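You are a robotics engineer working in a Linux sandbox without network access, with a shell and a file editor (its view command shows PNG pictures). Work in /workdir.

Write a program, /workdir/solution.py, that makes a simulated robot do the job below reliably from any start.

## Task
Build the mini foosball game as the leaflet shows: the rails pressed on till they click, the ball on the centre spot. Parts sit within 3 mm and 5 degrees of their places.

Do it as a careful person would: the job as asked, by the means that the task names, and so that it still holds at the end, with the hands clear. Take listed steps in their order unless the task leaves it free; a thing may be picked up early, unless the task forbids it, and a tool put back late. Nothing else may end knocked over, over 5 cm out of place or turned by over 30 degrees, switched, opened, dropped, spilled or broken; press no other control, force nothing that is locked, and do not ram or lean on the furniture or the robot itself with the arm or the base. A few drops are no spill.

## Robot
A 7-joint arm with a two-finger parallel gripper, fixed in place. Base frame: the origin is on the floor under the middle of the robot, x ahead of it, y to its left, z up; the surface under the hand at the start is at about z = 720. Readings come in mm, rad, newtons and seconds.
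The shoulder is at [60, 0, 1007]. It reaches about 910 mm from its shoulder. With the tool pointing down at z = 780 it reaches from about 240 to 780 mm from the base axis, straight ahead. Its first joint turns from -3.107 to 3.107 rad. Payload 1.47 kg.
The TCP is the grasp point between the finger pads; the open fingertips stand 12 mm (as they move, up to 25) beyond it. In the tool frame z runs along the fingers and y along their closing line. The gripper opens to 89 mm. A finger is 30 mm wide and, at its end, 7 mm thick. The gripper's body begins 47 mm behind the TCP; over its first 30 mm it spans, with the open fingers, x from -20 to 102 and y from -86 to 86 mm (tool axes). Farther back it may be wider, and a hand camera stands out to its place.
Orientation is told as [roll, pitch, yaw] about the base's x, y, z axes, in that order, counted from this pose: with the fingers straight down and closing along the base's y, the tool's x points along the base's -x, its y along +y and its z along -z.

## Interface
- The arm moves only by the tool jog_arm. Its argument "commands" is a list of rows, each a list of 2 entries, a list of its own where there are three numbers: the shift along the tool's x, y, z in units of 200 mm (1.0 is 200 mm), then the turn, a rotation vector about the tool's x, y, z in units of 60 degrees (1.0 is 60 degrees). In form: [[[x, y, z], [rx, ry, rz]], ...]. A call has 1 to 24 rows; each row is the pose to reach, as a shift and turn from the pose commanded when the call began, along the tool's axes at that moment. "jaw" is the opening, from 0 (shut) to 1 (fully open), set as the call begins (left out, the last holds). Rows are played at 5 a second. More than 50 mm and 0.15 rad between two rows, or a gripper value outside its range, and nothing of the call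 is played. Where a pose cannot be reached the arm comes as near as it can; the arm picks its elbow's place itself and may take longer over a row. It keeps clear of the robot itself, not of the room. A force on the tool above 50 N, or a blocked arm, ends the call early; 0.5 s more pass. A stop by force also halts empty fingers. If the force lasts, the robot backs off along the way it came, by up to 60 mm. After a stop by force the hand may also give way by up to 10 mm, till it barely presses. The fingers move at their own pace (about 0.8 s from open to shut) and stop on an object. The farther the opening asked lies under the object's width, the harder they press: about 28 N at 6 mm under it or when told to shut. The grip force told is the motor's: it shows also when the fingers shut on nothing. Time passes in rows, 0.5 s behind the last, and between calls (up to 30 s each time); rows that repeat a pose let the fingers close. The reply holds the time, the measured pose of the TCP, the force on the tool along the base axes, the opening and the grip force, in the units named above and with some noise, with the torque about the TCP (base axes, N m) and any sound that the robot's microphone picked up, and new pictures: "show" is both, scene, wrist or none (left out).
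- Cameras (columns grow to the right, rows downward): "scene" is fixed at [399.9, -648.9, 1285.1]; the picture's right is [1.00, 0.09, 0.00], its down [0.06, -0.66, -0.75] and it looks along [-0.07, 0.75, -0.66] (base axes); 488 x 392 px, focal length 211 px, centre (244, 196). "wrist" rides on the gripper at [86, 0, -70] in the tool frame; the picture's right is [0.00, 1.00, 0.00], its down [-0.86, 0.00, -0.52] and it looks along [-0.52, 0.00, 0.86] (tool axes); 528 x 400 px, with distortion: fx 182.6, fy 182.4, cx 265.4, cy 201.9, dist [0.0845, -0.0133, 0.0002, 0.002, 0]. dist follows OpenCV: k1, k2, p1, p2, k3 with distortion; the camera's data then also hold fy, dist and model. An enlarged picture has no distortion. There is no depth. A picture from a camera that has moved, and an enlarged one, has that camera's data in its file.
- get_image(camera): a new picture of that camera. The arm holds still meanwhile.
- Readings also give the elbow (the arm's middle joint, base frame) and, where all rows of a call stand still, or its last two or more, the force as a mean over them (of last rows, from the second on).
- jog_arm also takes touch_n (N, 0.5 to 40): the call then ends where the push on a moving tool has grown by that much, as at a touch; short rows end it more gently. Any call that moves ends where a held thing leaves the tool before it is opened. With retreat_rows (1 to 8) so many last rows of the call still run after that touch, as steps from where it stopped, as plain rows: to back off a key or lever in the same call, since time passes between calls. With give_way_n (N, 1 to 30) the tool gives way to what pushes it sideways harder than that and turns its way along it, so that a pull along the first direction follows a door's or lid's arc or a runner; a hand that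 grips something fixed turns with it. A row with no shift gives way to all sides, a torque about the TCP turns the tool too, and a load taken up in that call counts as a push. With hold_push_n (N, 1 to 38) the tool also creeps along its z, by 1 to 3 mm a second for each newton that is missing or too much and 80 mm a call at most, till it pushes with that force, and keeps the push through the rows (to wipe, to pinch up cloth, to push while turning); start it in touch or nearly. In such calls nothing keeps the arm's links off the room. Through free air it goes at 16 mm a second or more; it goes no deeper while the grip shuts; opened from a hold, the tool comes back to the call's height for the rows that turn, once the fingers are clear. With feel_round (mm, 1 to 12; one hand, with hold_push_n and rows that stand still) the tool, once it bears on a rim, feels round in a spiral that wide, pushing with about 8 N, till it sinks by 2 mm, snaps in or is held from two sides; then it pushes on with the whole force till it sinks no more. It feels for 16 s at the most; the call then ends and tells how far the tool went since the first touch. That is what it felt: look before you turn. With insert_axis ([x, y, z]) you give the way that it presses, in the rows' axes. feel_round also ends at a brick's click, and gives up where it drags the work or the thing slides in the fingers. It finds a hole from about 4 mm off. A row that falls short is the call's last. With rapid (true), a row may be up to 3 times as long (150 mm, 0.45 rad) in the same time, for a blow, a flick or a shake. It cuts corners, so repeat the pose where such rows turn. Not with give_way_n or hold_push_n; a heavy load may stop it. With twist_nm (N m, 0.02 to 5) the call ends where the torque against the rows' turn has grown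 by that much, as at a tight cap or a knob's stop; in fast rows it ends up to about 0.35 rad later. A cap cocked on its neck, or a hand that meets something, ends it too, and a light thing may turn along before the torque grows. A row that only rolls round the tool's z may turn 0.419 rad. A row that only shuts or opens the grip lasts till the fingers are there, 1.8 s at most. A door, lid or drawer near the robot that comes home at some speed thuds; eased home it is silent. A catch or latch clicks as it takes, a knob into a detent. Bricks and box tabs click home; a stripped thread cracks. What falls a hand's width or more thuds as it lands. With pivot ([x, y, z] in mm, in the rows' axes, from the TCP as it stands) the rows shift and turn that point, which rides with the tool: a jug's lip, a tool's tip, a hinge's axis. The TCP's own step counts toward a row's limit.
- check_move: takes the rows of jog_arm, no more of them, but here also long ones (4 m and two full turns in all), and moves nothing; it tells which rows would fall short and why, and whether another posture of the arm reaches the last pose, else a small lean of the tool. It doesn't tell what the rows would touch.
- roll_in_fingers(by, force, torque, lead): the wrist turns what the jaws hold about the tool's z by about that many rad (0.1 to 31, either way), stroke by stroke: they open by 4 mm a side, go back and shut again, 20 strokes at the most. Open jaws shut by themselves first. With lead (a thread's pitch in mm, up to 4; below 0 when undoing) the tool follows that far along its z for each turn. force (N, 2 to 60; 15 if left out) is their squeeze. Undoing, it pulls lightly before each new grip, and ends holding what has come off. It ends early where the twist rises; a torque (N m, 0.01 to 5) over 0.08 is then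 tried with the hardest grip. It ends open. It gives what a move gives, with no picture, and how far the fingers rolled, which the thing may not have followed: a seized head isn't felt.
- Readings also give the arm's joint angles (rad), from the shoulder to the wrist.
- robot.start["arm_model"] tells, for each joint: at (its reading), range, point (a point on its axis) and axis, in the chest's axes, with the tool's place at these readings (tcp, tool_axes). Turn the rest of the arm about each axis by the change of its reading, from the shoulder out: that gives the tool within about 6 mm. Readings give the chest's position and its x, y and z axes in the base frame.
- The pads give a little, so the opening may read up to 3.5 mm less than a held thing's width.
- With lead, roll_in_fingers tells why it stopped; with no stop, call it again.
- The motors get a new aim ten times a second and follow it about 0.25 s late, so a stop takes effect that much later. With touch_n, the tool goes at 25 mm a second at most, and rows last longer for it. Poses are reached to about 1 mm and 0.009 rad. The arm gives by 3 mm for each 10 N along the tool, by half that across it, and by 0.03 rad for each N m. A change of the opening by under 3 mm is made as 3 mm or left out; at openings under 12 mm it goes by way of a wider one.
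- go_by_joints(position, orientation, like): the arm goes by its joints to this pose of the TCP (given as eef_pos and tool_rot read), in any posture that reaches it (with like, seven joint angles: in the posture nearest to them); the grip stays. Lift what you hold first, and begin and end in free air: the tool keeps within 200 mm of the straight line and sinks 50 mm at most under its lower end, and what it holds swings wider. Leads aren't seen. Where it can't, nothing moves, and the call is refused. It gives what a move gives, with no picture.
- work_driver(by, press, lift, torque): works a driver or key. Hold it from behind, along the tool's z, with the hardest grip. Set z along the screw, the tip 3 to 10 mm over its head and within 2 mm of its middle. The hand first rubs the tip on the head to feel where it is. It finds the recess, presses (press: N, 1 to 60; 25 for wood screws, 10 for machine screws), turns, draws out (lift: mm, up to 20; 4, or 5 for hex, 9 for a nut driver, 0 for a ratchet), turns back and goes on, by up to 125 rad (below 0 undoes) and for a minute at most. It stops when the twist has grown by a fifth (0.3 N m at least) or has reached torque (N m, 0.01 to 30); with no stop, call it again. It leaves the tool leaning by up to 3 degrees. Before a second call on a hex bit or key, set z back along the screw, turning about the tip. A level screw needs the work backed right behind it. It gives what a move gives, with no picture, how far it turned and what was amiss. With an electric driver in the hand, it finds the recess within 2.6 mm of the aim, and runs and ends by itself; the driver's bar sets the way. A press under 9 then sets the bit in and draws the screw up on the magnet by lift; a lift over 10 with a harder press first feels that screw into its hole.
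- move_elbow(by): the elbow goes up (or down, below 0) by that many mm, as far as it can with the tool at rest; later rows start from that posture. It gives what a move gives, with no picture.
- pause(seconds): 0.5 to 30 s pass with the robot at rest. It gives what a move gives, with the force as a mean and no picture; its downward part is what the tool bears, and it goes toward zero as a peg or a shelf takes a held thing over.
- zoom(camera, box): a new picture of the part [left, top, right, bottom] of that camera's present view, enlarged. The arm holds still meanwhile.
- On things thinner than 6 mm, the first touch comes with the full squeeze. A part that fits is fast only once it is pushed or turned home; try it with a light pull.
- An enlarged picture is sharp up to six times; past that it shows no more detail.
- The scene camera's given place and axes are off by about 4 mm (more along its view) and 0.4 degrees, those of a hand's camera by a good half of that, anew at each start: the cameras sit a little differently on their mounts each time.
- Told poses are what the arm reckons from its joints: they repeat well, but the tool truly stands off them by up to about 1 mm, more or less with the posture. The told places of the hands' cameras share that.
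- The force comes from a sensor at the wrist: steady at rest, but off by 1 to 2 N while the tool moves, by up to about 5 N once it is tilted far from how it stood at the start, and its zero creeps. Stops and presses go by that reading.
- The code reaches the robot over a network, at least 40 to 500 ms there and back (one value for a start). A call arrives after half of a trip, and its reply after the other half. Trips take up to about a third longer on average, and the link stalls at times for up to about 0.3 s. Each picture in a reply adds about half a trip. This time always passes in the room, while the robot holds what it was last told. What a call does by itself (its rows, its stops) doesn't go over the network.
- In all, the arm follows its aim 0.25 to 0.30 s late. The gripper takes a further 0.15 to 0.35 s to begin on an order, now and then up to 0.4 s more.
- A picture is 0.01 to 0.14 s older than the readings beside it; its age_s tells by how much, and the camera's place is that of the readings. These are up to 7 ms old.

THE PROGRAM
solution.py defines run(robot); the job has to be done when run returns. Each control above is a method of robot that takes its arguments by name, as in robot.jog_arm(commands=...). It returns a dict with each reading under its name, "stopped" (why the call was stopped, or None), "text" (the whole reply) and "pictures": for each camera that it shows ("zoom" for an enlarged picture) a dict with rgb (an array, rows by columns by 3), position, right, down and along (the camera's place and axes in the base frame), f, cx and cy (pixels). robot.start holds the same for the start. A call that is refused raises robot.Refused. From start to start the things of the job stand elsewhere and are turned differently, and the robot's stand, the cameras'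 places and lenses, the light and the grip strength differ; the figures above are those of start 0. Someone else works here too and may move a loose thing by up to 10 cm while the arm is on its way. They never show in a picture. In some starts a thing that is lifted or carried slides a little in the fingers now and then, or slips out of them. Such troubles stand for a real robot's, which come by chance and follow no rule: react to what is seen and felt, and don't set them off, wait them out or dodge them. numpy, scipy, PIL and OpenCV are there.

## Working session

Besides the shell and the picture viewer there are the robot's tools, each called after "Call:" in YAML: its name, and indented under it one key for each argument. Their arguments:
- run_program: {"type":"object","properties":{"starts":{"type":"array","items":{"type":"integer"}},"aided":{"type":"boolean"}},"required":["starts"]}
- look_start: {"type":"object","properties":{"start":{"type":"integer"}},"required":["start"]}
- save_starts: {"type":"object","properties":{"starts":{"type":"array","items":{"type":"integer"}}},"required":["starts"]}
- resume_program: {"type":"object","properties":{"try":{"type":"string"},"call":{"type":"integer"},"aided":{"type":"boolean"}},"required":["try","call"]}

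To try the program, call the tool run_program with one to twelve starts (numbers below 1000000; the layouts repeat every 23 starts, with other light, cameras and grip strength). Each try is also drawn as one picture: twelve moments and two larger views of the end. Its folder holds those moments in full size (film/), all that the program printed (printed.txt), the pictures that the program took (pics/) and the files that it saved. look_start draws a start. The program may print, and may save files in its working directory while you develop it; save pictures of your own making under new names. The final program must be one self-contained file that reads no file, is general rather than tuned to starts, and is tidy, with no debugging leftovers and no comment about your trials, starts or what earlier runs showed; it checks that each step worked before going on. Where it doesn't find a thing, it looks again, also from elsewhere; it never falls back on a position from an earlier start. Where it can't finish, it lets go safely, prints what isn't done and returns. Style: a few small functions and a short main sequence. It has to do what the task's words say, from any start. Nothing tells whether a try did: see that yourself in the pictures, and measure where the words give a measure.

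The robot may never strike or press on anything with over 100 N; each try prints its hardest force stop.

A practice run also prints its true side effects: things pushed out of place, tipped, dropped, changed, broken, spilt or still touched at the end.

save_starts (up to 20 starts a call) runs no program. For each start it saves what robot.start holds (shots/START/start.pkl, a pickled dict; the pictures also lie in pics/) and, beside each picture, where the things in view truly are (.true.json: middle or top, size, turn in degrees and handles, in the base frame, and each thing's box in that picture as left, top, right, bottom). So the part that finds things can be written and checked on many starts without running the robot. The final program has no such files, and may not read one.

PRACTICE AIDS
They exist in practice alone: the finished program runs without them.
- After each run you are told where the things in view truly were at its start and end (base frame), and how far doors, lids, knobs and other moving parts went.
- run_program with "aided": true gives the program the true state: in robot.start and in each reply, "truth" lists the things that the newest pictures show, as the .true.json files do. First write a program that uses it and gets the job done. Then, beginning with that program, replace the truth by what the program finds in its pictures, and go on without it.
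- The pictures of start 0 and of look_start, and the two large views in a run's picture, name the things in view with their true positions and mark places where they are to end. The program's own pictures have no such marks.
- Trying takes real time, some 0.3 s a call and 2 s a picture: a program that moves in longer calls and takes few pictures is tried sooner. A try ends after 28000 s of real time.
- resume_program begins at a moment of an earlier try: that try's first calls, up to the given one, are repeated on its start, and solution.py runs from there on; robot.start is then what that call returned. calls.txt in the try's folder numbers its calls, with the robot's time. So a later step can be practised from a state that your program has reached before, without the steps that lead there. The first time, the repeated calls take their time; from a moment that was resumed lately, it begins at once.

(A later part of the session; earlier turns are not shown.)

```bash
cd /workdir && cat src/30_arm.py src/40_see.py
```

```text
# ---------------------------------------------------------------- the arm

DOWN = np.diag([-1.0, 1.0, -1.0, 1.0])
FULL_OPENING = 89.0
SPIN_LIMIT = 2.7
CLEAR = 832.0
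NO_LOAD = [(0, 0, 50)]


def fingertip(opening):
    """How far the fingertips stand beyond the TCP."""
    return np.sqrt(55 ** 2 - (opening / 2 - 9) ** 2) - 30


def hand_boxes(opening):
    """Wrist, camera, body, and then the fingers with their links, in the tool frame."""
    tip = fingertip(opening)
    boxes = [box(45, 45, (-290, -160)), box((30, 104), 17, (-125, -52)), box((-22, 31), 50, (-160, -45))]
    for side in (-1, 1):
        for wide, thick, back in ((15.5, 7, (0, 40)), (9, 13, (6, 40)), (15, 19, (36, 52)), (9, 32, (50, 62)),
                                  (9, 49, (60, 78))):
            boxes.append(box(wide, (side * opening / 2, side * (opening / 2 + thick)), tip - np.array(back)))
    return np.array(boxes)


def eased(count, ease):
    """Shares of a way, with shorter steps at both ends."""
    shares = np.arange(1, count + 1) / count
    return shares - ease * np.sin(2 * PI * shares) / (2 * PI)


def path(start, goal, step, ease=0):
    way = twist(start, goal)
    count = int(max(norm(way[:3]) / step, (1 + ease) * norm(way[3:]) / 0.1)) + 1
    return [start @ frame(*(share * way).reshape(2, 3)) for share in eased(count, ease)]


class Arm:
    def __init__(self, robot):
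        self.robot, self.clicks, self.turning_radius = robot, 0, 440
        self.note(robot.start)
        chest = np.array(robot.start["chest position"])
        self.shoulder = chest + robot.start["arm_model"]["point"][1]

    def note(self, reply):
        self.reply, self.opening = reply, reply["gripper_width"]
        turn = Rotation.from_euler("xyz", reply["tool_rot"]).as_rotvec()
        self.pose = frame(reply["eef_pos"], turn) @ DOWN
        self.clicks += bool(re.search("heard:.*(snap|click)", reply["text"]))

    def call(self, control, **arguments):
        try:
            self.note(control(**arguments))
        except self.robot.Refused as refusal:
            raise Trouble(f"a move was refused ({refusal})") from refusal

    def spare_reach(self, pose):
        """How far the arm is from being stretched out, or from folding onto itself."""
        along = pose[:3, 2]
        flange = pose[:3, 3] - 247 * along - self.shoulder
        wrist = flange - 76 * unit(flange - along * (flange @ along))
        return min(649 - norm(wrist), norm(flange[:2]) - 185)

    def wrist(self, pose):
        """How well the wrist is bent (0 if it is straight or bent back), and the last joint's turn."""
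        along, spin = pose[:3, 2], self.polar(pose)[3]
        flange = pose[:3, 3] - 247 * along - self.shoulder
        forearm = turned(heading(flange))
        for _ in range(3):
            outward = unit(forearm[:3, 0] - along * (forearm[:3, 0] @ along))
            wrist = flange - 76 * outward
            span = np.clip(norm(wrist), 100, 648)
            droop = 0.22 + np.arccos((span + 34400 / span) / 702) - np.arctan2(wrist[2], norm(wrist[:2]))
            forearm = turned(heading(wrist)) @ frame(turn=(0, droop, 0))
        _, aside, back = along @ forearm[:3, :3]
        return np.hypot(aside, min(back, 0)), spin + wrapped(heading(outward @ pose[:3, :3]) - spin)

    def aloft(self, pose, load=NO_LOAD):
        """The nearest pose within reach in which the hand and its load (points in the tool frame) clear everything."""
        lowest = put(pose, np.vstack([*vertices(hand_boxes(self.opening)), load]))[:, 2].min()
        pose, outward = raised(pose, max(0, CLEAR - lowest)), unit((pose[:3, 3] - self.shoulder) * (1, 1, 0))
        poses = (frame(shift * outward) @ pose for shift in sorted(range(-120, 120, 3), key=abs))
        return next((other for other in poses if self.spare_reach(other) > 3), pose)

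    def polar(self, pose):
        """Bearing, radius and height about the shoulder, the last joint's turn, and the tool's lean."""
        x, y, z = pose[:3, 3] - self.shoulder
        bearing = np.arctan2(y, x)
        lean = unit(np.cross(-UP, pose[:3, 2])) * np.arccos(np.clip(-pose[2, 2], -1, 1))
        spin = wrapped(heading((frame(turn=-lean) @ pose)[:3, 0]) - bearing)
        return np.r_[bearing, np.hypot(x, y), z, spin, put(turned(-bearing), lean)]

    def from_polar(self, bearing, radius, height, spin, *lean):
        base = turned(bearing, self.shoulder)
        return base @ frame((radius, 0, height), lean or (0, 0, 0)) @ turned(spin + PI) @ DOWN

    def follow(self, poses, **options):
        """Passes through the poses; tells whether a touch that was asked for ended the move."""
        for first in range(0, len(poses), 24):
            steps = [twist(self.pose, pose) for pose in poses[first:first + 24]]
            rows = [[list(step[:3] / 200), list(step[3:] * 3 / PI)] for step in steps]
            self.call(self.robot.jog_arm, commands=rows, **options)
            if self.reply["stopped"] and "left the tool" in self.reply["stopped"]:
                raise Trouble("it slipped out of the fingers")
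            if self.reply["stopped"] and options.keys() - {"jaw"}:
                return True
            short = "out of reach" in self.reply["text"] and gap(self.pose, poses[:first + 24][-1]) > 5
            if self.reply["stopped"] or short:
                raise Trouble("the arm did not get there")
        return False

    def line(self, goal, step=25, **options):
        return self.follow(path(self.pose, goal, step), **options)

    def reach(self, goal, step=25, start=None):
        """Goes straight to the goal with care; nothing may be in the way."""
        poses = path(self.pose, goal, step) if start is None else [start, *path(start, goal, step)]
        if self.follow(poses, touch_n=5) and gap(goal, self.pose) > 3:
            raise Trouble("the hand met something")

    def settle(self, goal, held):
        """Brings a held part closely to the goal. The joints stick in small steps, so each try backs off first."""
        axes = turned(self.polar(goal)[0], (goal @ held)[:3, 3])
        aside = axes @ frame((2, 3, 6), (0.012, 0.012, -0.012)) @ inv(axes) @ goal
        for _ in range(4):
            stopped = self.follow([aside] * 2 + [goal] * 3, touch_n=4)
            miss = twist(goal @ held, self.pose @ held)
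            if stopped or (norm(miss[:2]) < 0.35 and norm(miss[3:]) < 0.005):
                return

    def route(self, goal, load=NO_LOAD):
        """Poses that rise and go round the shoulder to above the goal, drawing in while the last joint turns."""
        top = self.aloft(self.pose, load)
        start = self.polar(top)
        way = self.polar(self.aloft(goal, load)) - start
        way[0] = wrapped(way[0])
        draw_in = np.clip(start[1] + way[1] / 2 - self.turning_radius, 0, 150) * min(1, abs(way[3]) / 1.2)
        length = np.hypot(way[0] * (start[1] + max(0, way[1])), norm(way[1:3])) + 2 * draw_in
        count = int(max(length / 28, (abs(way[0] + way[3]) + norm(way[4:])) / 0.085)) + 3
        inward = np.eye(len(way))[1] * draw_in
        poses = [self.from_polar(*(start + share * way - inward * np.sin(PI * share))) for share in eased(count, 0.33)]
        return path(self.pose, top, 18, 1) + [self.aloft(pose, load) for pose in (*poses, poses[-1])]

    def travel(self, goal, **options):
        """Takes the empty hand up, across, and down to the goal."""
        joints = np.abs(self.reply["joint angles"])
        if joints[2] > 0.6 or joints[4] > 1.8:
            self.straighten()
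        self.follow(self.route(goal), **options)
        if gap(goal, self.pose) > 5:
            self.reach(goal)

    def straighten(self):
        """Lifts the hand and puts the elbow, which drifts aside as the arm moves, over the line to the hand."""
        with suppress(Trouble):
            self.line(self.aloft(raised(self.pose, max(0, CLEAR + 95 - self.pose[2, 3]))))
        bearing, radius, height, spin = self.polar(self.pose)[:4]
        spin = np.clip(spin, -SPIN_LIMIT, SPIN_LIMIT)
        goal = self.from_polar(bearing, np.clip(radius, 350, 550), max(height, -30), spin)
        angles = Rotation.from_matrix((goal @ DOWN)[:3, :3]).as_euler("xyz")
        with suppress(Trouble):
            if self.pose[2, 3] > CLEAR + 20:
                self.call(self.robot.go_by_joints, position=list(goal[:3, 3]), orientation=list(angles),
                          like=[bearing, 0, 0, 2, 0, 1.2, -spin])

    def jaws(self, opening):
        self.follow([self.pose] * 3, jaw=opening / FULL_OPENING)


# ---------------------------------------------------------------- pictures

HUES = {"red": (3, 12, 0.45), "yellow": (50, 14, 0.55), "green": (125, 30, 0.28), "blue": (222, 25, 0.35)}


def ramp(values, middle, width):
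    return np.clip(0.5 + (values - middle) / width, 0, 1)


def coloured(rgb, colour, table):
    """How much each pixel has the colour. Wood and black are told by how they differ from the table and its shadows."""
    hue, saturation, value = cv2.split(cv2.cvtColor(rgb, cv2.COLOR_RGB2HSV))
    red, green, blue = cv2.split(np.log((rgb + 8) / (table + 8)))
    if colour == "wood":
        share = ramp(green - blue - 0.6 * (red - green) + 0.4 * np.maximum(green - 0.15, 0), 0.13, 0.1)
        share *= ramp(red - green, -0.16, 0.06) * ramp(2 * green - blue - red, -0.03, 0.08) * ramp(value, 45, 30)
        glaring = ramp(rgb[..., 1], 229, 12) * ramp(rgb[..., 1] - rgb[..., 2], 18, 10) * ramp(red - green, -0.14, 0.06)
        return np.maximum(share, glaring)
    if colour == "black":
        bright, bluish = np.maximum(np.maximum(red, green), blue), blue - (red + green) / 2
        grey = ramp(-value * saturation, -0.3 * value - 16, 14)
        least = np.float32(np.interp(bright, (-1.7, -1.1, -0.3, 0.1), (-0.4, -0.01, 0.065, 0.17)))
        return ramp(bluish, least, 0.08) * ramp(-bright, 0.05, 0.2) * grey
    middle, width, least = HUES[colour]
    near = ramp(-abs((hue - middle + 180) % 360 - 180), -width, 6)
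    return near * ramp(saturation, least, 0.15) * ramp(value, 45, 30)


def broad(mask, radius):
    """The parts of a mask into which a disc of that radius fits."""
    core = cv2.distanceTransform(np.uint8(mask), cv2.DIST_L2, 3) > radius
    return cv2.distanceTransform(np.uint8(~core), cv2.DIST_L2, 3) < radius


def camera_pose(picture):
    axes = np.c_[picture["right"], picture["down"], picture["along"]]
    return frame(picture["position"], Rotation.from_matrix(axes).as_rotvec())


class View:
    """A picture without distortion, its camera's pose, the hand that stands in the way, and the table's colour."""

    def __init__(self, picture, pose, hand, opening, table):
        self.rgb = cv2.GaussianBlur(picture["rgb"].astype(np.float32), (0, 0), 0.7)
        self.focal, self.centre = picture["f"], np.array([picture["cx"], picture["cy"]]) - 0.5
        self.pose, self.hand, self.opening, self.table = pose, hand, opening, table

    def colour(self, name, others):
        """For each pixel: how much it has this colour, and how much that tells.

        The fingers, a dark floor and the known parts may hide what is sought, or have the same colour themselves.
        """
        share = coloured(self.rgb, name, self.table)
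        like, unlike = np.ones((2, *share.shape), np.float32)
        if name == "black":
            like[broad(share > 0.3, 30 * self.focal / (self.pose[2, 3] - TABLE - 50))] = 0
        solids = [(None, solid, self.hand) for solid in hand_boxes(self.opening)[3:]]
        solids += [(*solid, pose) for shape, pose in others if shape is not BOARD for solid in shape.solids]
        for colour, solid, pose in solids:
            corners = put(pose, lattice(*solid.T))
            if self.local(corners)[:, 2].min() > 10:
                hull = cv2.convexHull(self.pixels(corners).astype(np.int32))
                cv2.fillConvexPoly(like if colour in (name, None) else unlike, hull, 0)
        like, unlike = (cv2.erode(mask, np.ones((5, 5)), borderValue=0) for mask in (like, unlike))
        weight = like * np.maximum(unlike, share)
        return np.dstack([share * weight, weight])

    def local(self, points):
        return put(inv(self.pose), points)

    def pixels(self, points):
        local = self.local(points)
        return self.centre + self.focal * local[..., :2] / np.maximum(local[..., 2:], 1e-3)

    def sees(self, points, others=()):
        at, eye = self.pixels(points), self.pose[:3, 3]
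        seen = ((at > 3) & (at < np.array(self.rgb.shape[1::-1]) - 4)).all(1)
        for boxes, pose in [(hand_boxes(self.opening)[2:], self.hand), *((kind.boxes, pose) for kind, pose in others)]:
            seen[seen] = ~hidden(put(inv(pose), eye), put(inv(pose), points[seen]), boxes, 1.0)
        return seen

    def sample(self, image, points):
        at = self.pixels(points).astype(np.float32)
        return cv2.remap(image, at, None, cv2.INTER_LINEAR, borderMode=cv2.BORDER_REPLICATE)


def table_colour(views, bench):
    points = lattice(spaced(-400, 400, 8), spaced(-230, 100, 8), [0])
    points = put(bench, points[(abs(points[:, 0]) > 200) | (points[:, 1] < -130)])
    colours = np.vstack([view.sample(view.rgb, points[None])[0, view.sees(points)] for view in views])
    pale = colours[colours.min(1) > 0.55 * colours.max(1)]
    return np.median(pale[pale.max(1) > np.percentile(pale.max(1), 30)], 0)


class Camera:
    """The hand camera; self.mount is its pose in the tool frame."""

    def __init__(self, arm):
        self.arm, self.lens = arm, arm.robot.start["pictures"]["wrist"]
        self.size = np.array(self.lens["rgb"].shape[1::-1], float)
        self.mount, self.table = inv(arm.pose) @ camera_pose(self.lens), np.full(3, 170, np.float32)

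    def zoom(self, low, high):
        half = self.size * np.clip(((high - low) / self.size).max() / 2, 0.085, 0.5)
        middle = np.clip((low + high) / 2, half, self.size - half)
        region = [int(value) for value in (*(middle - half), *(middle + half))]
        picture = self.arm.robot.zoom(camera="wrist", box=region)["pictures"]["zoom"]
        return View(picture, self.arm.pose @ self.mount, self.arm.pose, self.arm.opening, self.table)

    def look(self):
        """A picture of all that lies ahead of the fingers."""
        return self.zoom(self.size * (0.125, 0), self.size * (0.875, 0.75))

    def study(self, shape, pose, rows=120):
        """Enlarged pictures of a part, strip by strip."""
        local = put(inv(self.arm.pose @ self.mount) @ pose, shape.edges[:, :3])
        rays = local[:, :2] / np.maximum(local[:, 2:], 1)
        squared = np.minimum((rays ** 2).sum(1, keepdims=True), 2)
        bend = 1 + self.lens["dist"][0] * squared + self.lens["dist"][1] * squared ** 2
        at = np.clip((self.lens["cx"], self.lens["cy"]) + self.lens["f"] * rays * bend, 0, self.size * (1, 0.82))
        (left, top), (right, bottom) = at.min(0) - 18, at.max(0) + 18
        cuts = np.linspace(max(top, 0), bottom, int((bottom - max(top, 0)) / max(rows, 0.75 * (right - left))) + 2)
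        return [self.zoom(np.array([left, a - 5]), np.array([right, b + 5])) for a, b in zip(cuts, cuts[1:])]

    def scene(self):
        picture = self.arm.robot.get_image(camera="scene")["pictures"]["scene"]
        return View(picture, camera_pose(picture), self.arm.pose, self.arm.opening, self.table)

    def stance(self, target, spin, away, lean=0.0, slope=0.3):
        """A tool pose that has the target in the free view, seen at that slope; it leans where the target is far."""
        offset = (self.mount[0, 3] - slope * away, 0, self.mount[2, 3] + away)
        bearing = heading(target - self.arm.shoulder)
        poses = [turned(bearing, target) @ frame(turn=(0, -lean - more, 0)) @ turned(spin + PI) @ DOWN
                 @ frame(np.negative(offset)) for more in (0, 0.15, -0.15, 0.3, -0.3, 0.45, 0.6, 0.75)]
        eases = [min(self.arm.spare_reach(pose), 15) + 200 * min(self.arm.wrist(pose)[0], 0.35) for pose in poses]
        return self.arm.aloft(poses[np.argmax(eases)])
```

```bash
cd /workdir && cat src/45_fit.py src/50_find.py src/60_world.py
```

```text
# ---------------------------------------------------------------- measuring by edges

def edges_near(view, shape, pose, reach, others):
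    """The outline's points in view, the way across them, and the picture's edges along that way."""
    eye = view.pose[:3, 3]
    rows = shape.outline(put(inv(pose), eye))
    points, along = put(pose, rows[:, :3]), rows[:, 3:] @ pose[:3, :3].T
    across = np.cross(along, unit(points - eye))
    keep = (norm(across, axis=1) > 0.3) & view.sees(points, others)
    if keep.sum() < 8:
        return None
    points, along, across = points[keep], along[keep], unit(across[keep])
    pixel = np.median(view.local(points)[:, 2]) / view.focal
    count = int(reach / (0.7 * pixel)) + 6
    offsets = np.arange(-count, count + 1) * 0.7 * pixel
    lines = points[:, None] + offsets[:, None] * across[:, None]
    profile = sum(view.sample(view.rgb, lines + k * pixel * along[:, None]) for k in (-1.5, 0, 1.5)) / 3
    slope = norm(np.sqrt(profile[:, 2:] + 20) - np.sqrt(profile[:, :-2] + 20), axis=2)
    before, here, after = slope[:, :-2], slope[:, 1:-1], slope[:, 2:]
    peaks = np.where((here > before) & (here >= after), here, 0)
    where = offsets[2:-2] + 0.35 * pixel * (before - after) / np.minimum(before - 2 * here + after, -1e-6)
    best = np.argsort(-peaks, axis=1)[:, :8]
    strength = np.take_along_axis(peaks, best, 1) ** 2
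    return (points, across, np.take_along_axis(where, best, 1), strength / (strength + 0.4),
            np.full(len(points), pixel))


class Matching:
    """Outline points and the edges near them. A step of the pose moves the points by lever @ step."""

    def __init__(self, lever, where, weights, pixel):
        self.lever, self.where, self.weights, self.pixel = lever, where, weights, pixel

    def match(self, steps, slack):
        """After each step: the edge that suits each point best, and how well."""
        blur = np.maximum(slack * norm(self.lever, axis=1), 0.7 * self.pixel + 0.1)[:, None]
        match = self.weights * np.exp(-0.5 * ((self.where - (steps @ self.lever.T)[..., None]) / blur) ** 2)
        return self.where[np.arange(len(blur)), match.argmax(-1)], match.max(-1)

    def best(self, steps, slack, count=1):
        score = self.match(steps, slack)[1].mean(1) - 0.003 * (steps ** 2).sum(1)
        return steps[np.argsort(-score)[:count]]

    def refine(self, steps, slacks, moved=0):
        for slack in slacks:
            edge, match = self.match(steps, slack)
            trust = self.lever.T * (match / (self.pixel + 0.2) ** 2)[:, None] * min(1, 100 / len(self.pixel))
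            pull = trust @ edge[..., None] - np.reshape(moved, (-1, 1))
            steps = np.linalg.solve(trust @ self.lever + np.eye(6), pull)[..., 0]
        return steps

    def search(self):
        """The step, within the whole spread, that lays most of the outline on edges."""
        some = slice(None, None, len(self.lever) // 250 + 1)
        rough = Matching(self.lever[some], self.where[some], self.weights[some], self.pixel[some])
        steps = rough.best(np.random.default_rng(0).uniform(-1, 1, (1500, 6)), 0.08, 40)
        steps = rough.refine(np.vstack([steps, np.zeros((1, 6))]), (0.1, 0.06, 0.06, 0.03, 0.03, 0, 0))
        step = self.best(steps, 0)
        for axis in np.eye(6)[self.lever.any(0)]:
            step = self.best(np.vstack([step, step + (np.linspace(-1, 1, 61)[:, None] - step) * axis]), 0.02)
        return step


def fit(shape, pose, views, spread, axes=None, others=()):
    """Moves the pose onto the edges in the views; returns it and the share of its outline that is seen.

    spread: how far off the pose may be, along and about the given axes (by default its own).
    """
    axes, spread = (pose if axes is None else axes), np.array(spread, float)
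    start, moved = pose, np.zeros(6)
    reach = spread[:3].max() + spread[3:].max() * shape.size
    for share in (1, 0.2, 0.05):
        found = [edges_near(view, shape, pose, reach * share + 0.5, others) for view in views]
        if not any(found):
            return start, 0.0
        points, across, *edges = map(np.concatenate, zip(*filter(None, found)))
        across = across @ axes[:3, :3]
        matching = Matching(np.c_[across, np.cross(put(inv(axes), points), across)] * spread, *edges)
        step = matching.refine(matching.search() if share == 1 else np.zeros((1, 6)), (0.02, 0, 0, 0), moved)
        moved = moved + step[0]
        pose = axes @ frame(*(moved * spread).reshape(2, 3)) @ inv(axes) @ start
    return pose, matching.match(step, 0)[1].mean()


# ---------------------------------------------------------------- finding by colour

def filled(views, colour, points, others, doubt=0.1):
    """How well the views agree that the colour is at these points (an array of rows by columns)."""
    shown, seen = np.moveaxis(sum(view.sample(view.colour(colour, others), points) for view in views), -1, 0)
    return (shown / (seen + doubt)) ** 2


def contrast(shape, pose, views, others):
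    """Near 1 where the part's colours fill its place and stop at its bounds."""
    return np.mean([filled(views, colour, put(pose, rows[None, :, :3]), others) @ rows[:, 3]
                    for colour, rows in shape.probes.items()])


def measure(shape, pose, views, shift, others=(), fallen=False):
    """Fits a part that may be off by the shift; returns how sure that is, and its pose.

    Unless it has fallen, it stays as upright as it is, and only a rod may rise, tilt or roll.
    """
    play = shape.play(shift) * (1 if fallen or shape in RODS else np.array([1, 1, 0, 0, 0, 1]))
    fits = [fit(shape, pose @ turn, views, play, pose @ shape.middle, others)
            for turn in shape.alike if fallen or turn[2, 2] > 0.99]
    pose, support = max(fits, key=lambda result: result[1])
    return support * contrast(shape, pose, views, others), pose


def apart(shape, one, other):
    """How far the part's corners lie from each other in two poses."""
    return min(norm(put(one @ twin, shape.corners) - put(other, shape.corners), axis=1).max()
               for twin in shape.twins)


def overlaps(shape, pose, others):
    """How many of the others, given as (shape, pose), take up the part's place."""
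    points = put(pose, shape.filling)
    return sum(np.mean(distance(put(inv(place), points), kind.boxes) < 1.5) > 0.15 for kind, place in others)


def off_bench(points):
    """Which points, given in the bench's axes, lie over the floor or in the leaflet's stand."""
    x, y, z = points.T
    return (y < -340) | (y > LEAFLET_FOOT + LEAFLET_SLOPE * z) & (abs(x) < LEAFLET_HALF)


class Search:
    """Looks for one kind of part over a rectangle of the table, in a space in which the views mark its colours."""

    def __init__(self, shape, views, axes, low, high, others=(), cell=3.0):
        self.shape, self.views, self.others, self.cell = shape, views, others, cell
        self.axes, self.low = turned(heading(axes[:3, 0]), (*axes[:2, 3], TABLE)), np.array((*low, 0))
        sides = [np.arange(*ends, cell) for ends in zip(self.low, (*high, 130))]
        cells = put(self.axes, lattice(*sides)).astype(np.float32).reshape(len(sides[0]), -1, 3)
        self.spaces = {colour: np.pad(filled(views, colour, cells, others, 0.6).reshape(*map(len, sides)), 1)
                       for colour in shape.probes}
        self.random = np.random.default_rng(0)

    def scores(self, turns, places):
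        total = 0
        for colour, rows in self.shape.probes.items():
            cells = np.rint((turns @ rows[:, :3].T + (places - self.low)[..., None]) / self.cell).astype(int) + 1
            space = self.spaces[colour]
            total += space.ravel()[np.ravel_multi_index(cells.transpose(1, 0, 2), space.shape, "clip")] @ rows[:, 3]
        sunk = np.maximum(-6 - self.lowest(turns) - places[:, 2], 0)
        return total / len(self.spaces) - 0.03 * sunk - (self.shape is not BOARD) * off_bench(places)

    def lowest(self, turns):
        return (turns[:, 2] @ self.shape.corners.T).min(1)

    def rests(self, count, fallen):
        """Turns and heights: as such parts are laid out, or on any side, aslant and on top of other things."""
        random = self.random
        if not fallen:
            rests = np.array(self.shape.rests)[random.integers(len(self.shape.rests), size=count)]
            return rests[:, :3, :3], rests[:, 2, 3] - TABLE
        sides = Rotation.from_rotvec(random.choice([hold.turn for hold in (*self.shape.holds[:1], *self.shape.spares)],
                                                   count))
        tilts = Rotation.from_rotvec(random.normal(0, 0.6, (count, 3)) * random.random((count, 1)) ** 2)
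        turns = (tilts * sides.inv()).as_matrix()
        return turns, 90 * random.random(count) ** 2 - self.lowest(turns)

    def seeds(self, count, fallen):
        """Poses in which some point of the part lies on a narrow patch of its colour."""
        colour, random = min(self.spaces, key=lambda name: self.spaces[name].sum()), self.random
        space, inside = self.spaces[colour][1:, 1:, 1:], self.shape.probes[colour][::2, :3]
        side = int(self.shape.size / self.cell) | 1
        patches = np.maximum(space - cv2.blur(space, (side, side)), 0) ** 3 + 1e-9
        turns, heights = self.rests(count, fallen)
        turns = Rotation.from_rotvec(random.uniform(-PI, PI, (count, 1)) * UP).as_matrix() @ turns
        arms = (turns @ inside[random.integers(len(inside), size=count), :, None])[..., 0]
        layers = np.rint((heights + arms[:, 2]) / self.cell).clip(0, space.shape[2] - 1)
        cells = np.zeros((count, 2))
        for layer in np.unique(layers):
            shares, chosen = np.cumsum(patches[..., int(layer)], dtype=float), layers == layer
            drawn = np.searchsorted(shares, random.uniform(0, shares[-1], chosen.sum()))
            cells[chosen] = np.transpose(np.unravel_index(drawn, space.shape[:2]))
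        return turns, self.low + np.c_[self.cell * cells - arms[:, :2], heights]

    def guesses(self, fallen=False):
        """Poses that suit the colours, the best first."""
        turns, places = self.seeds(60000 * (1 + 2 * fallen), fallen)
        scores, free = self.scores(turns, places), np.array([1, 1, fallen, fallen, fallen, 1])
        for count, step in [(4000, 12)] * (8 + 16 * fallen) + [(1500, 6)] * (10 + 20 * fallen) + [(500, 2)] * 14:
            order = np.argsort(-scores)
            marks = np.c_[places, turns[:, :, 0] * self.shape.corners[-1, 0] / 3, 8 * turns[:, :, 2]]
            kinds = np.rint(marks[order] / 8) @ self.random.random(9)
            best = np.resize(order[np.sort(np.unique(kinds, return_index=True)[1])][:count], count)
            turns, places, scores = turns[best], places[best], scores[best]
            moves = self.random.normal(0, step, (count, 6)) * self.random.random((count, 6)) * free
            tried = Rotation.from_rotvec(moves[:, 3:] / self.shape.size).as_matrix() @ turns, places + moves[:, :3]
            better = self.scores(*tried) > scores
            turns[better], places[better] = tried[0][better], tried[1][better]
            scores[better] = self.scores(turns[better], places[better])
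        return [self.axes @ frame(places[k], Rotation.from_matrix(turns[k]).as_rotvec()) for k in np.argsort(-scores)]

    def rated(self, count, fallen=False):
        """That many unlike guesses, fitted to the edges, as (rating, pose) with the best first."""
        shape, tried = self.shape, []
        for pose in self.guesses(fallen):
            if len(tried) < count and all(apart(shape, pose, other) > 25 for _, other in tried) \
                    and overlaps(shape, pose, tried) < 2 + fallen and not overlaps(shape, pose, self.others):
                tried.append((shape, pose))
        rated = [measure(shape, pose, self.views, 2.5 * self.cell, self.others, fallen) for _, pose in tried]
        return sorted(rated, key=lambda entry: -entry[0])

    def candidates(self):
        """The few likeliest poses of a part that may lie in any way."""
        found = []
        for rating, pose in sorted(self.rated(3) + self.rated(6, fallen=True), key=lambda entry: -entry[0]):
            if rating > self.shape.least / 3 and all(apart(self.shape, pose, other) > 15 for other in found):
                found.append(pose)
        return found[:3]

    def find(self, count=1):
        """The poses of up to that many such parts that lie as they are laid out."""
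        found = []
        for rating, pose in self.rated(2 + 2 * count):
            if rating > self.shape.least and not overlaps(self.shape, pose, found):
                found.append((self.shape, pose))
        return [pose for _, pose in found[:count]]


# ---------------------------------------------------------------- where things are

SEARCH_ORDER = (*WALLS, *RODS, *RAILS, POST, BALL)


class World:
    """The board, the parts that are built in (placed on the board) and the loose ones (placed in the room)."""

    def __init__(self, robot):
        self.arm = Arm(robot)
        self.camera = Camera(self.arm)
        self.board, self.built, self.loose, self.surveys = None, [], [], 0

    def things(self, without=()):
        loose = [(shape, pose) for shape, pose in self.loose if not any(pose is other for other in without)]
        return [(BOARD, self.board), *((shape, self.board @ spot) for shape, spot in self.built), *loose]

    def forget(self, shape, pose):
        self.loose = [(kind, other) for kind, other in self.loose if kind is not shape or apart(shape, pose, other) > 1]

    def bench(self):
        """Axes under the board's middle, with y away from the robot."""
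        away = self.board[:3, 1] @ (self.board[:3, 3] - self.arm.shoulder)
        return self.board @ turned(PI * (away < 0), (0, 0, -24))

    def steps(self):
        """The leaflet's steps; of two like parts, the one on the robot's side comes first."""
        facing = inv(self.board) @ raised(self.bench(), 24)
        return [(shape, facing @ spot if len(shape.twins) > 1 else spot) for shape, spot in STEPS]

    def view_of(self, target, spin, away, lean=0.0):
        with suppress(Trouble):
            self.arm.travel(self.camera.stance(np.array(target), spin, away, lean))
        return self.camera.look()

    def find_board(self):
        """Looks where the scene camera suggests, and then all along the robot's front."""
        scene = Search(BOARD, [self.camera.scene()], frame(self.arm.shoulder), (-750, -750), (750, 750), cell=8.0)
        bearing = self.arm.polar(self.arm.pose)[0]
        front = [turned(bearing + turn, self.arm.shoulder) @ frame((520, 0, 0)) for turn in (0, 0.7, -0.7)]
        for spot in (scene.guesses()[0], *front):
            view = self.view_of((*spot[:2, 3], TABLE), 0, 380)
            for self.board in Search(BOARD, [view], spot, (-350, -350), (350, 350), cell=5.0).find():
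                self.arm.turning_radius = self.arm.polar(self.board)[1] - 70
                return
        raise Trouble("the board was not found")

    def calibrate(self):
        """Finds how the camera truly sits on the hand, from the board seen in several directions."""
        marks, seen = BOARD.edges[::10, :3], []
        for spin, away, lean in ((0, 200, 0.3), (1.2, 230, 0), (2.5, 230, 0.15), (0, 260, -0.2), (-1.5, 230, 0)):
            view = self.view_of(self.board[:3, 3], spin, away, lean)
            pose = fit(BOARD, self.board, [view], (16, 16, 0, 0, 0, 0.05))[0]
            pose, support = fit(BOARD, pose, [view], (2, 2, 8, 0.015, 0.015, 0.01))
            if support > 0.45:
                shown = marks[view.sees(put(pose, marks))]
                seen.append((view, shown, view.pixels(put(pose, shown))))

        def misses(values):
            error, board = frame(values[:3], values[3:6]), self.board @ turned(values[9], values[6:9])
            pixels = [view.pixels(put(view.pose @ inv(view.pose @ error) @ board, shown)) - at
                      for view, shown, at in seen]
            return np.r_[0.3 * np.vstack(pixels).ravel(), values[:3] / 3, values[3:6] / 0.007, values[8] / 0.5]

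        if len(seen) < 3:
            raise Trouble("the board was not seen well enough")
        values = least_squares(misses, np.zeros(10), x_scale="jac", loss="soft_l1").x
        self.camera.mount = self.camera.mount @ frame(values[:3], values[3:6])
        self.board = self.board @ turned(values[9], values[6:9])
        self.camera.table = table_colour([view for view, _, _ in seen], self.bench())

    def track_board(self, view, held=(), shift=4):
        """Measures the board anew in a close view."""
        others = [*self.things()[1:], *held]
        pose, support = fit(BOARD, self.board, [view], (shift, shift, 1.5, 0, 0, shift / 200), others=others)
        if support < 0.4:
            raise Trouble("the board is not where it was")
        self.board = pose

    def check_board(self):
        try:
            self.track_board(self.view_of(self.board[:3, 3], 0, 250), shift=16)
        except Trouble:
            self.find_board()

    def survey(self):
        """Looks over the whole bench from both sides, each time from other places, and lists the loose parts."""
        bench, views, side = self.bench(), [], (-1) ** self.surveys
        for spin, y, order in ((0, -50, 1), (2.6 * side, -130, -1)):
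            views += [self.view_of(put(bench, (x - 40 * (side < 0), y, 0)), spin, 360)
                      for x in np.linspace(-500, 460, 7)[::order]]
        self.loose, self.surveys = [], self.surveys + 1
        space = views, bench, (-760, -400), (760, 300)
        for shape in SEARCH_ORDER:
            missing = sum(kind is shape for kind, _ in STEPS) - sum(kind is shape for kind, _ in self.built)
            if missing:
                self.loose += [(shape, pose) for pose in Search(shape, *space, self.things(), 4.0).find(missing)]
        return space

    def known(self, shape):
        return [pose for kind, pose in self.loose if kind is shape]

    def locate(self, shape):
        """Where such parts lie."""
        for _ in range(2):
            if not self.known(shape):
                space = self.survey()
                if not self.known(shape):
                    self.identify(shape, Search(shape, *space, self.things(), 4.0).candidates())
        if not self.known(shape):
            raise Trouble("it was not found")
        return self.known(shape)

    def search_near(self, shape, spot):
        """Looks round about for a part that has been moved or has fallen; returns its pose in a list, if found."""
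        bench = self.bench()
        x, y = np.clip(put(inv(bench), spot)[:2], (-600, -220), (600, 30))
        views = [self.view_of(put(bench, (x + shift, y, 0)), spin, 320)
                 for spin, shift in ((0, -120), (0, 120), (1.3, 0), (2.6, 120), (2.6, -120))]
        search = Search(shape, views, bench, (x - 320, -380), (x + 320, 240), self.things())
        return self.identify(shape, search.candidates())

    def identify(self, shape, guesses):
        """Looks closely at each guess from three sides; the first that proves true is noted and returned in a list."""
        for pose in guesses:
            views = []
            for spin in (-2.1, 0, 2.1):
                with suppress(Trouble):
                    self.arm.travel(self.camera.stance(put(pose, shape.corners).mean(0), spin, 200, slope=0.6), jaw=1)
                views += self.camera.study(shape, pose, 400)
            for shift in (8, 2):
                rating, pose = measure(shape, pose, views, shift, self.things(), fallen=True)
            if rating > shape.least:
                pose = frame(pose[:3, 3]) if shape is BALL else pose
                self.loose.append((shape, raised(pose, max(0, TABLE - put(pose, shape.points)[:, 2].min()))))
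                return self.known(shape)[-1:]
        return []

    def inspect(self, shape, spot):
        """Measures a part against the board, from above and from beside; returns its pose, if it is about there."""
        arm, views = self.arm, []
        for side in (0, 70):
            arm.line(max((arm.pose @ frame((0, way, 0)) for way in (-side, side)), key=arm.spare_reach))
            views.append(self.camera.look())
            self.track_board(views[-1], [(shape, self.board @ spot)])
            views[-1].pose, views[-1].hand = inv(self.board) @ views[-1].pose, inv(self.board) @ views[-1].hand
        fits = [fit(shape, spot, views, (shift, shift, shift, 5 * turn, turn, turn), others=self.built)
                for shift, turn in ((2, 0.01), (8, 0.05))]
        pose, support = max(fits[0], (fits[1][0], fits[1][1] - 0.03), key=lambda result: result[1])
        if support < 0.3:
            raise Trouble("it is not seen in its place")
        return pose
```

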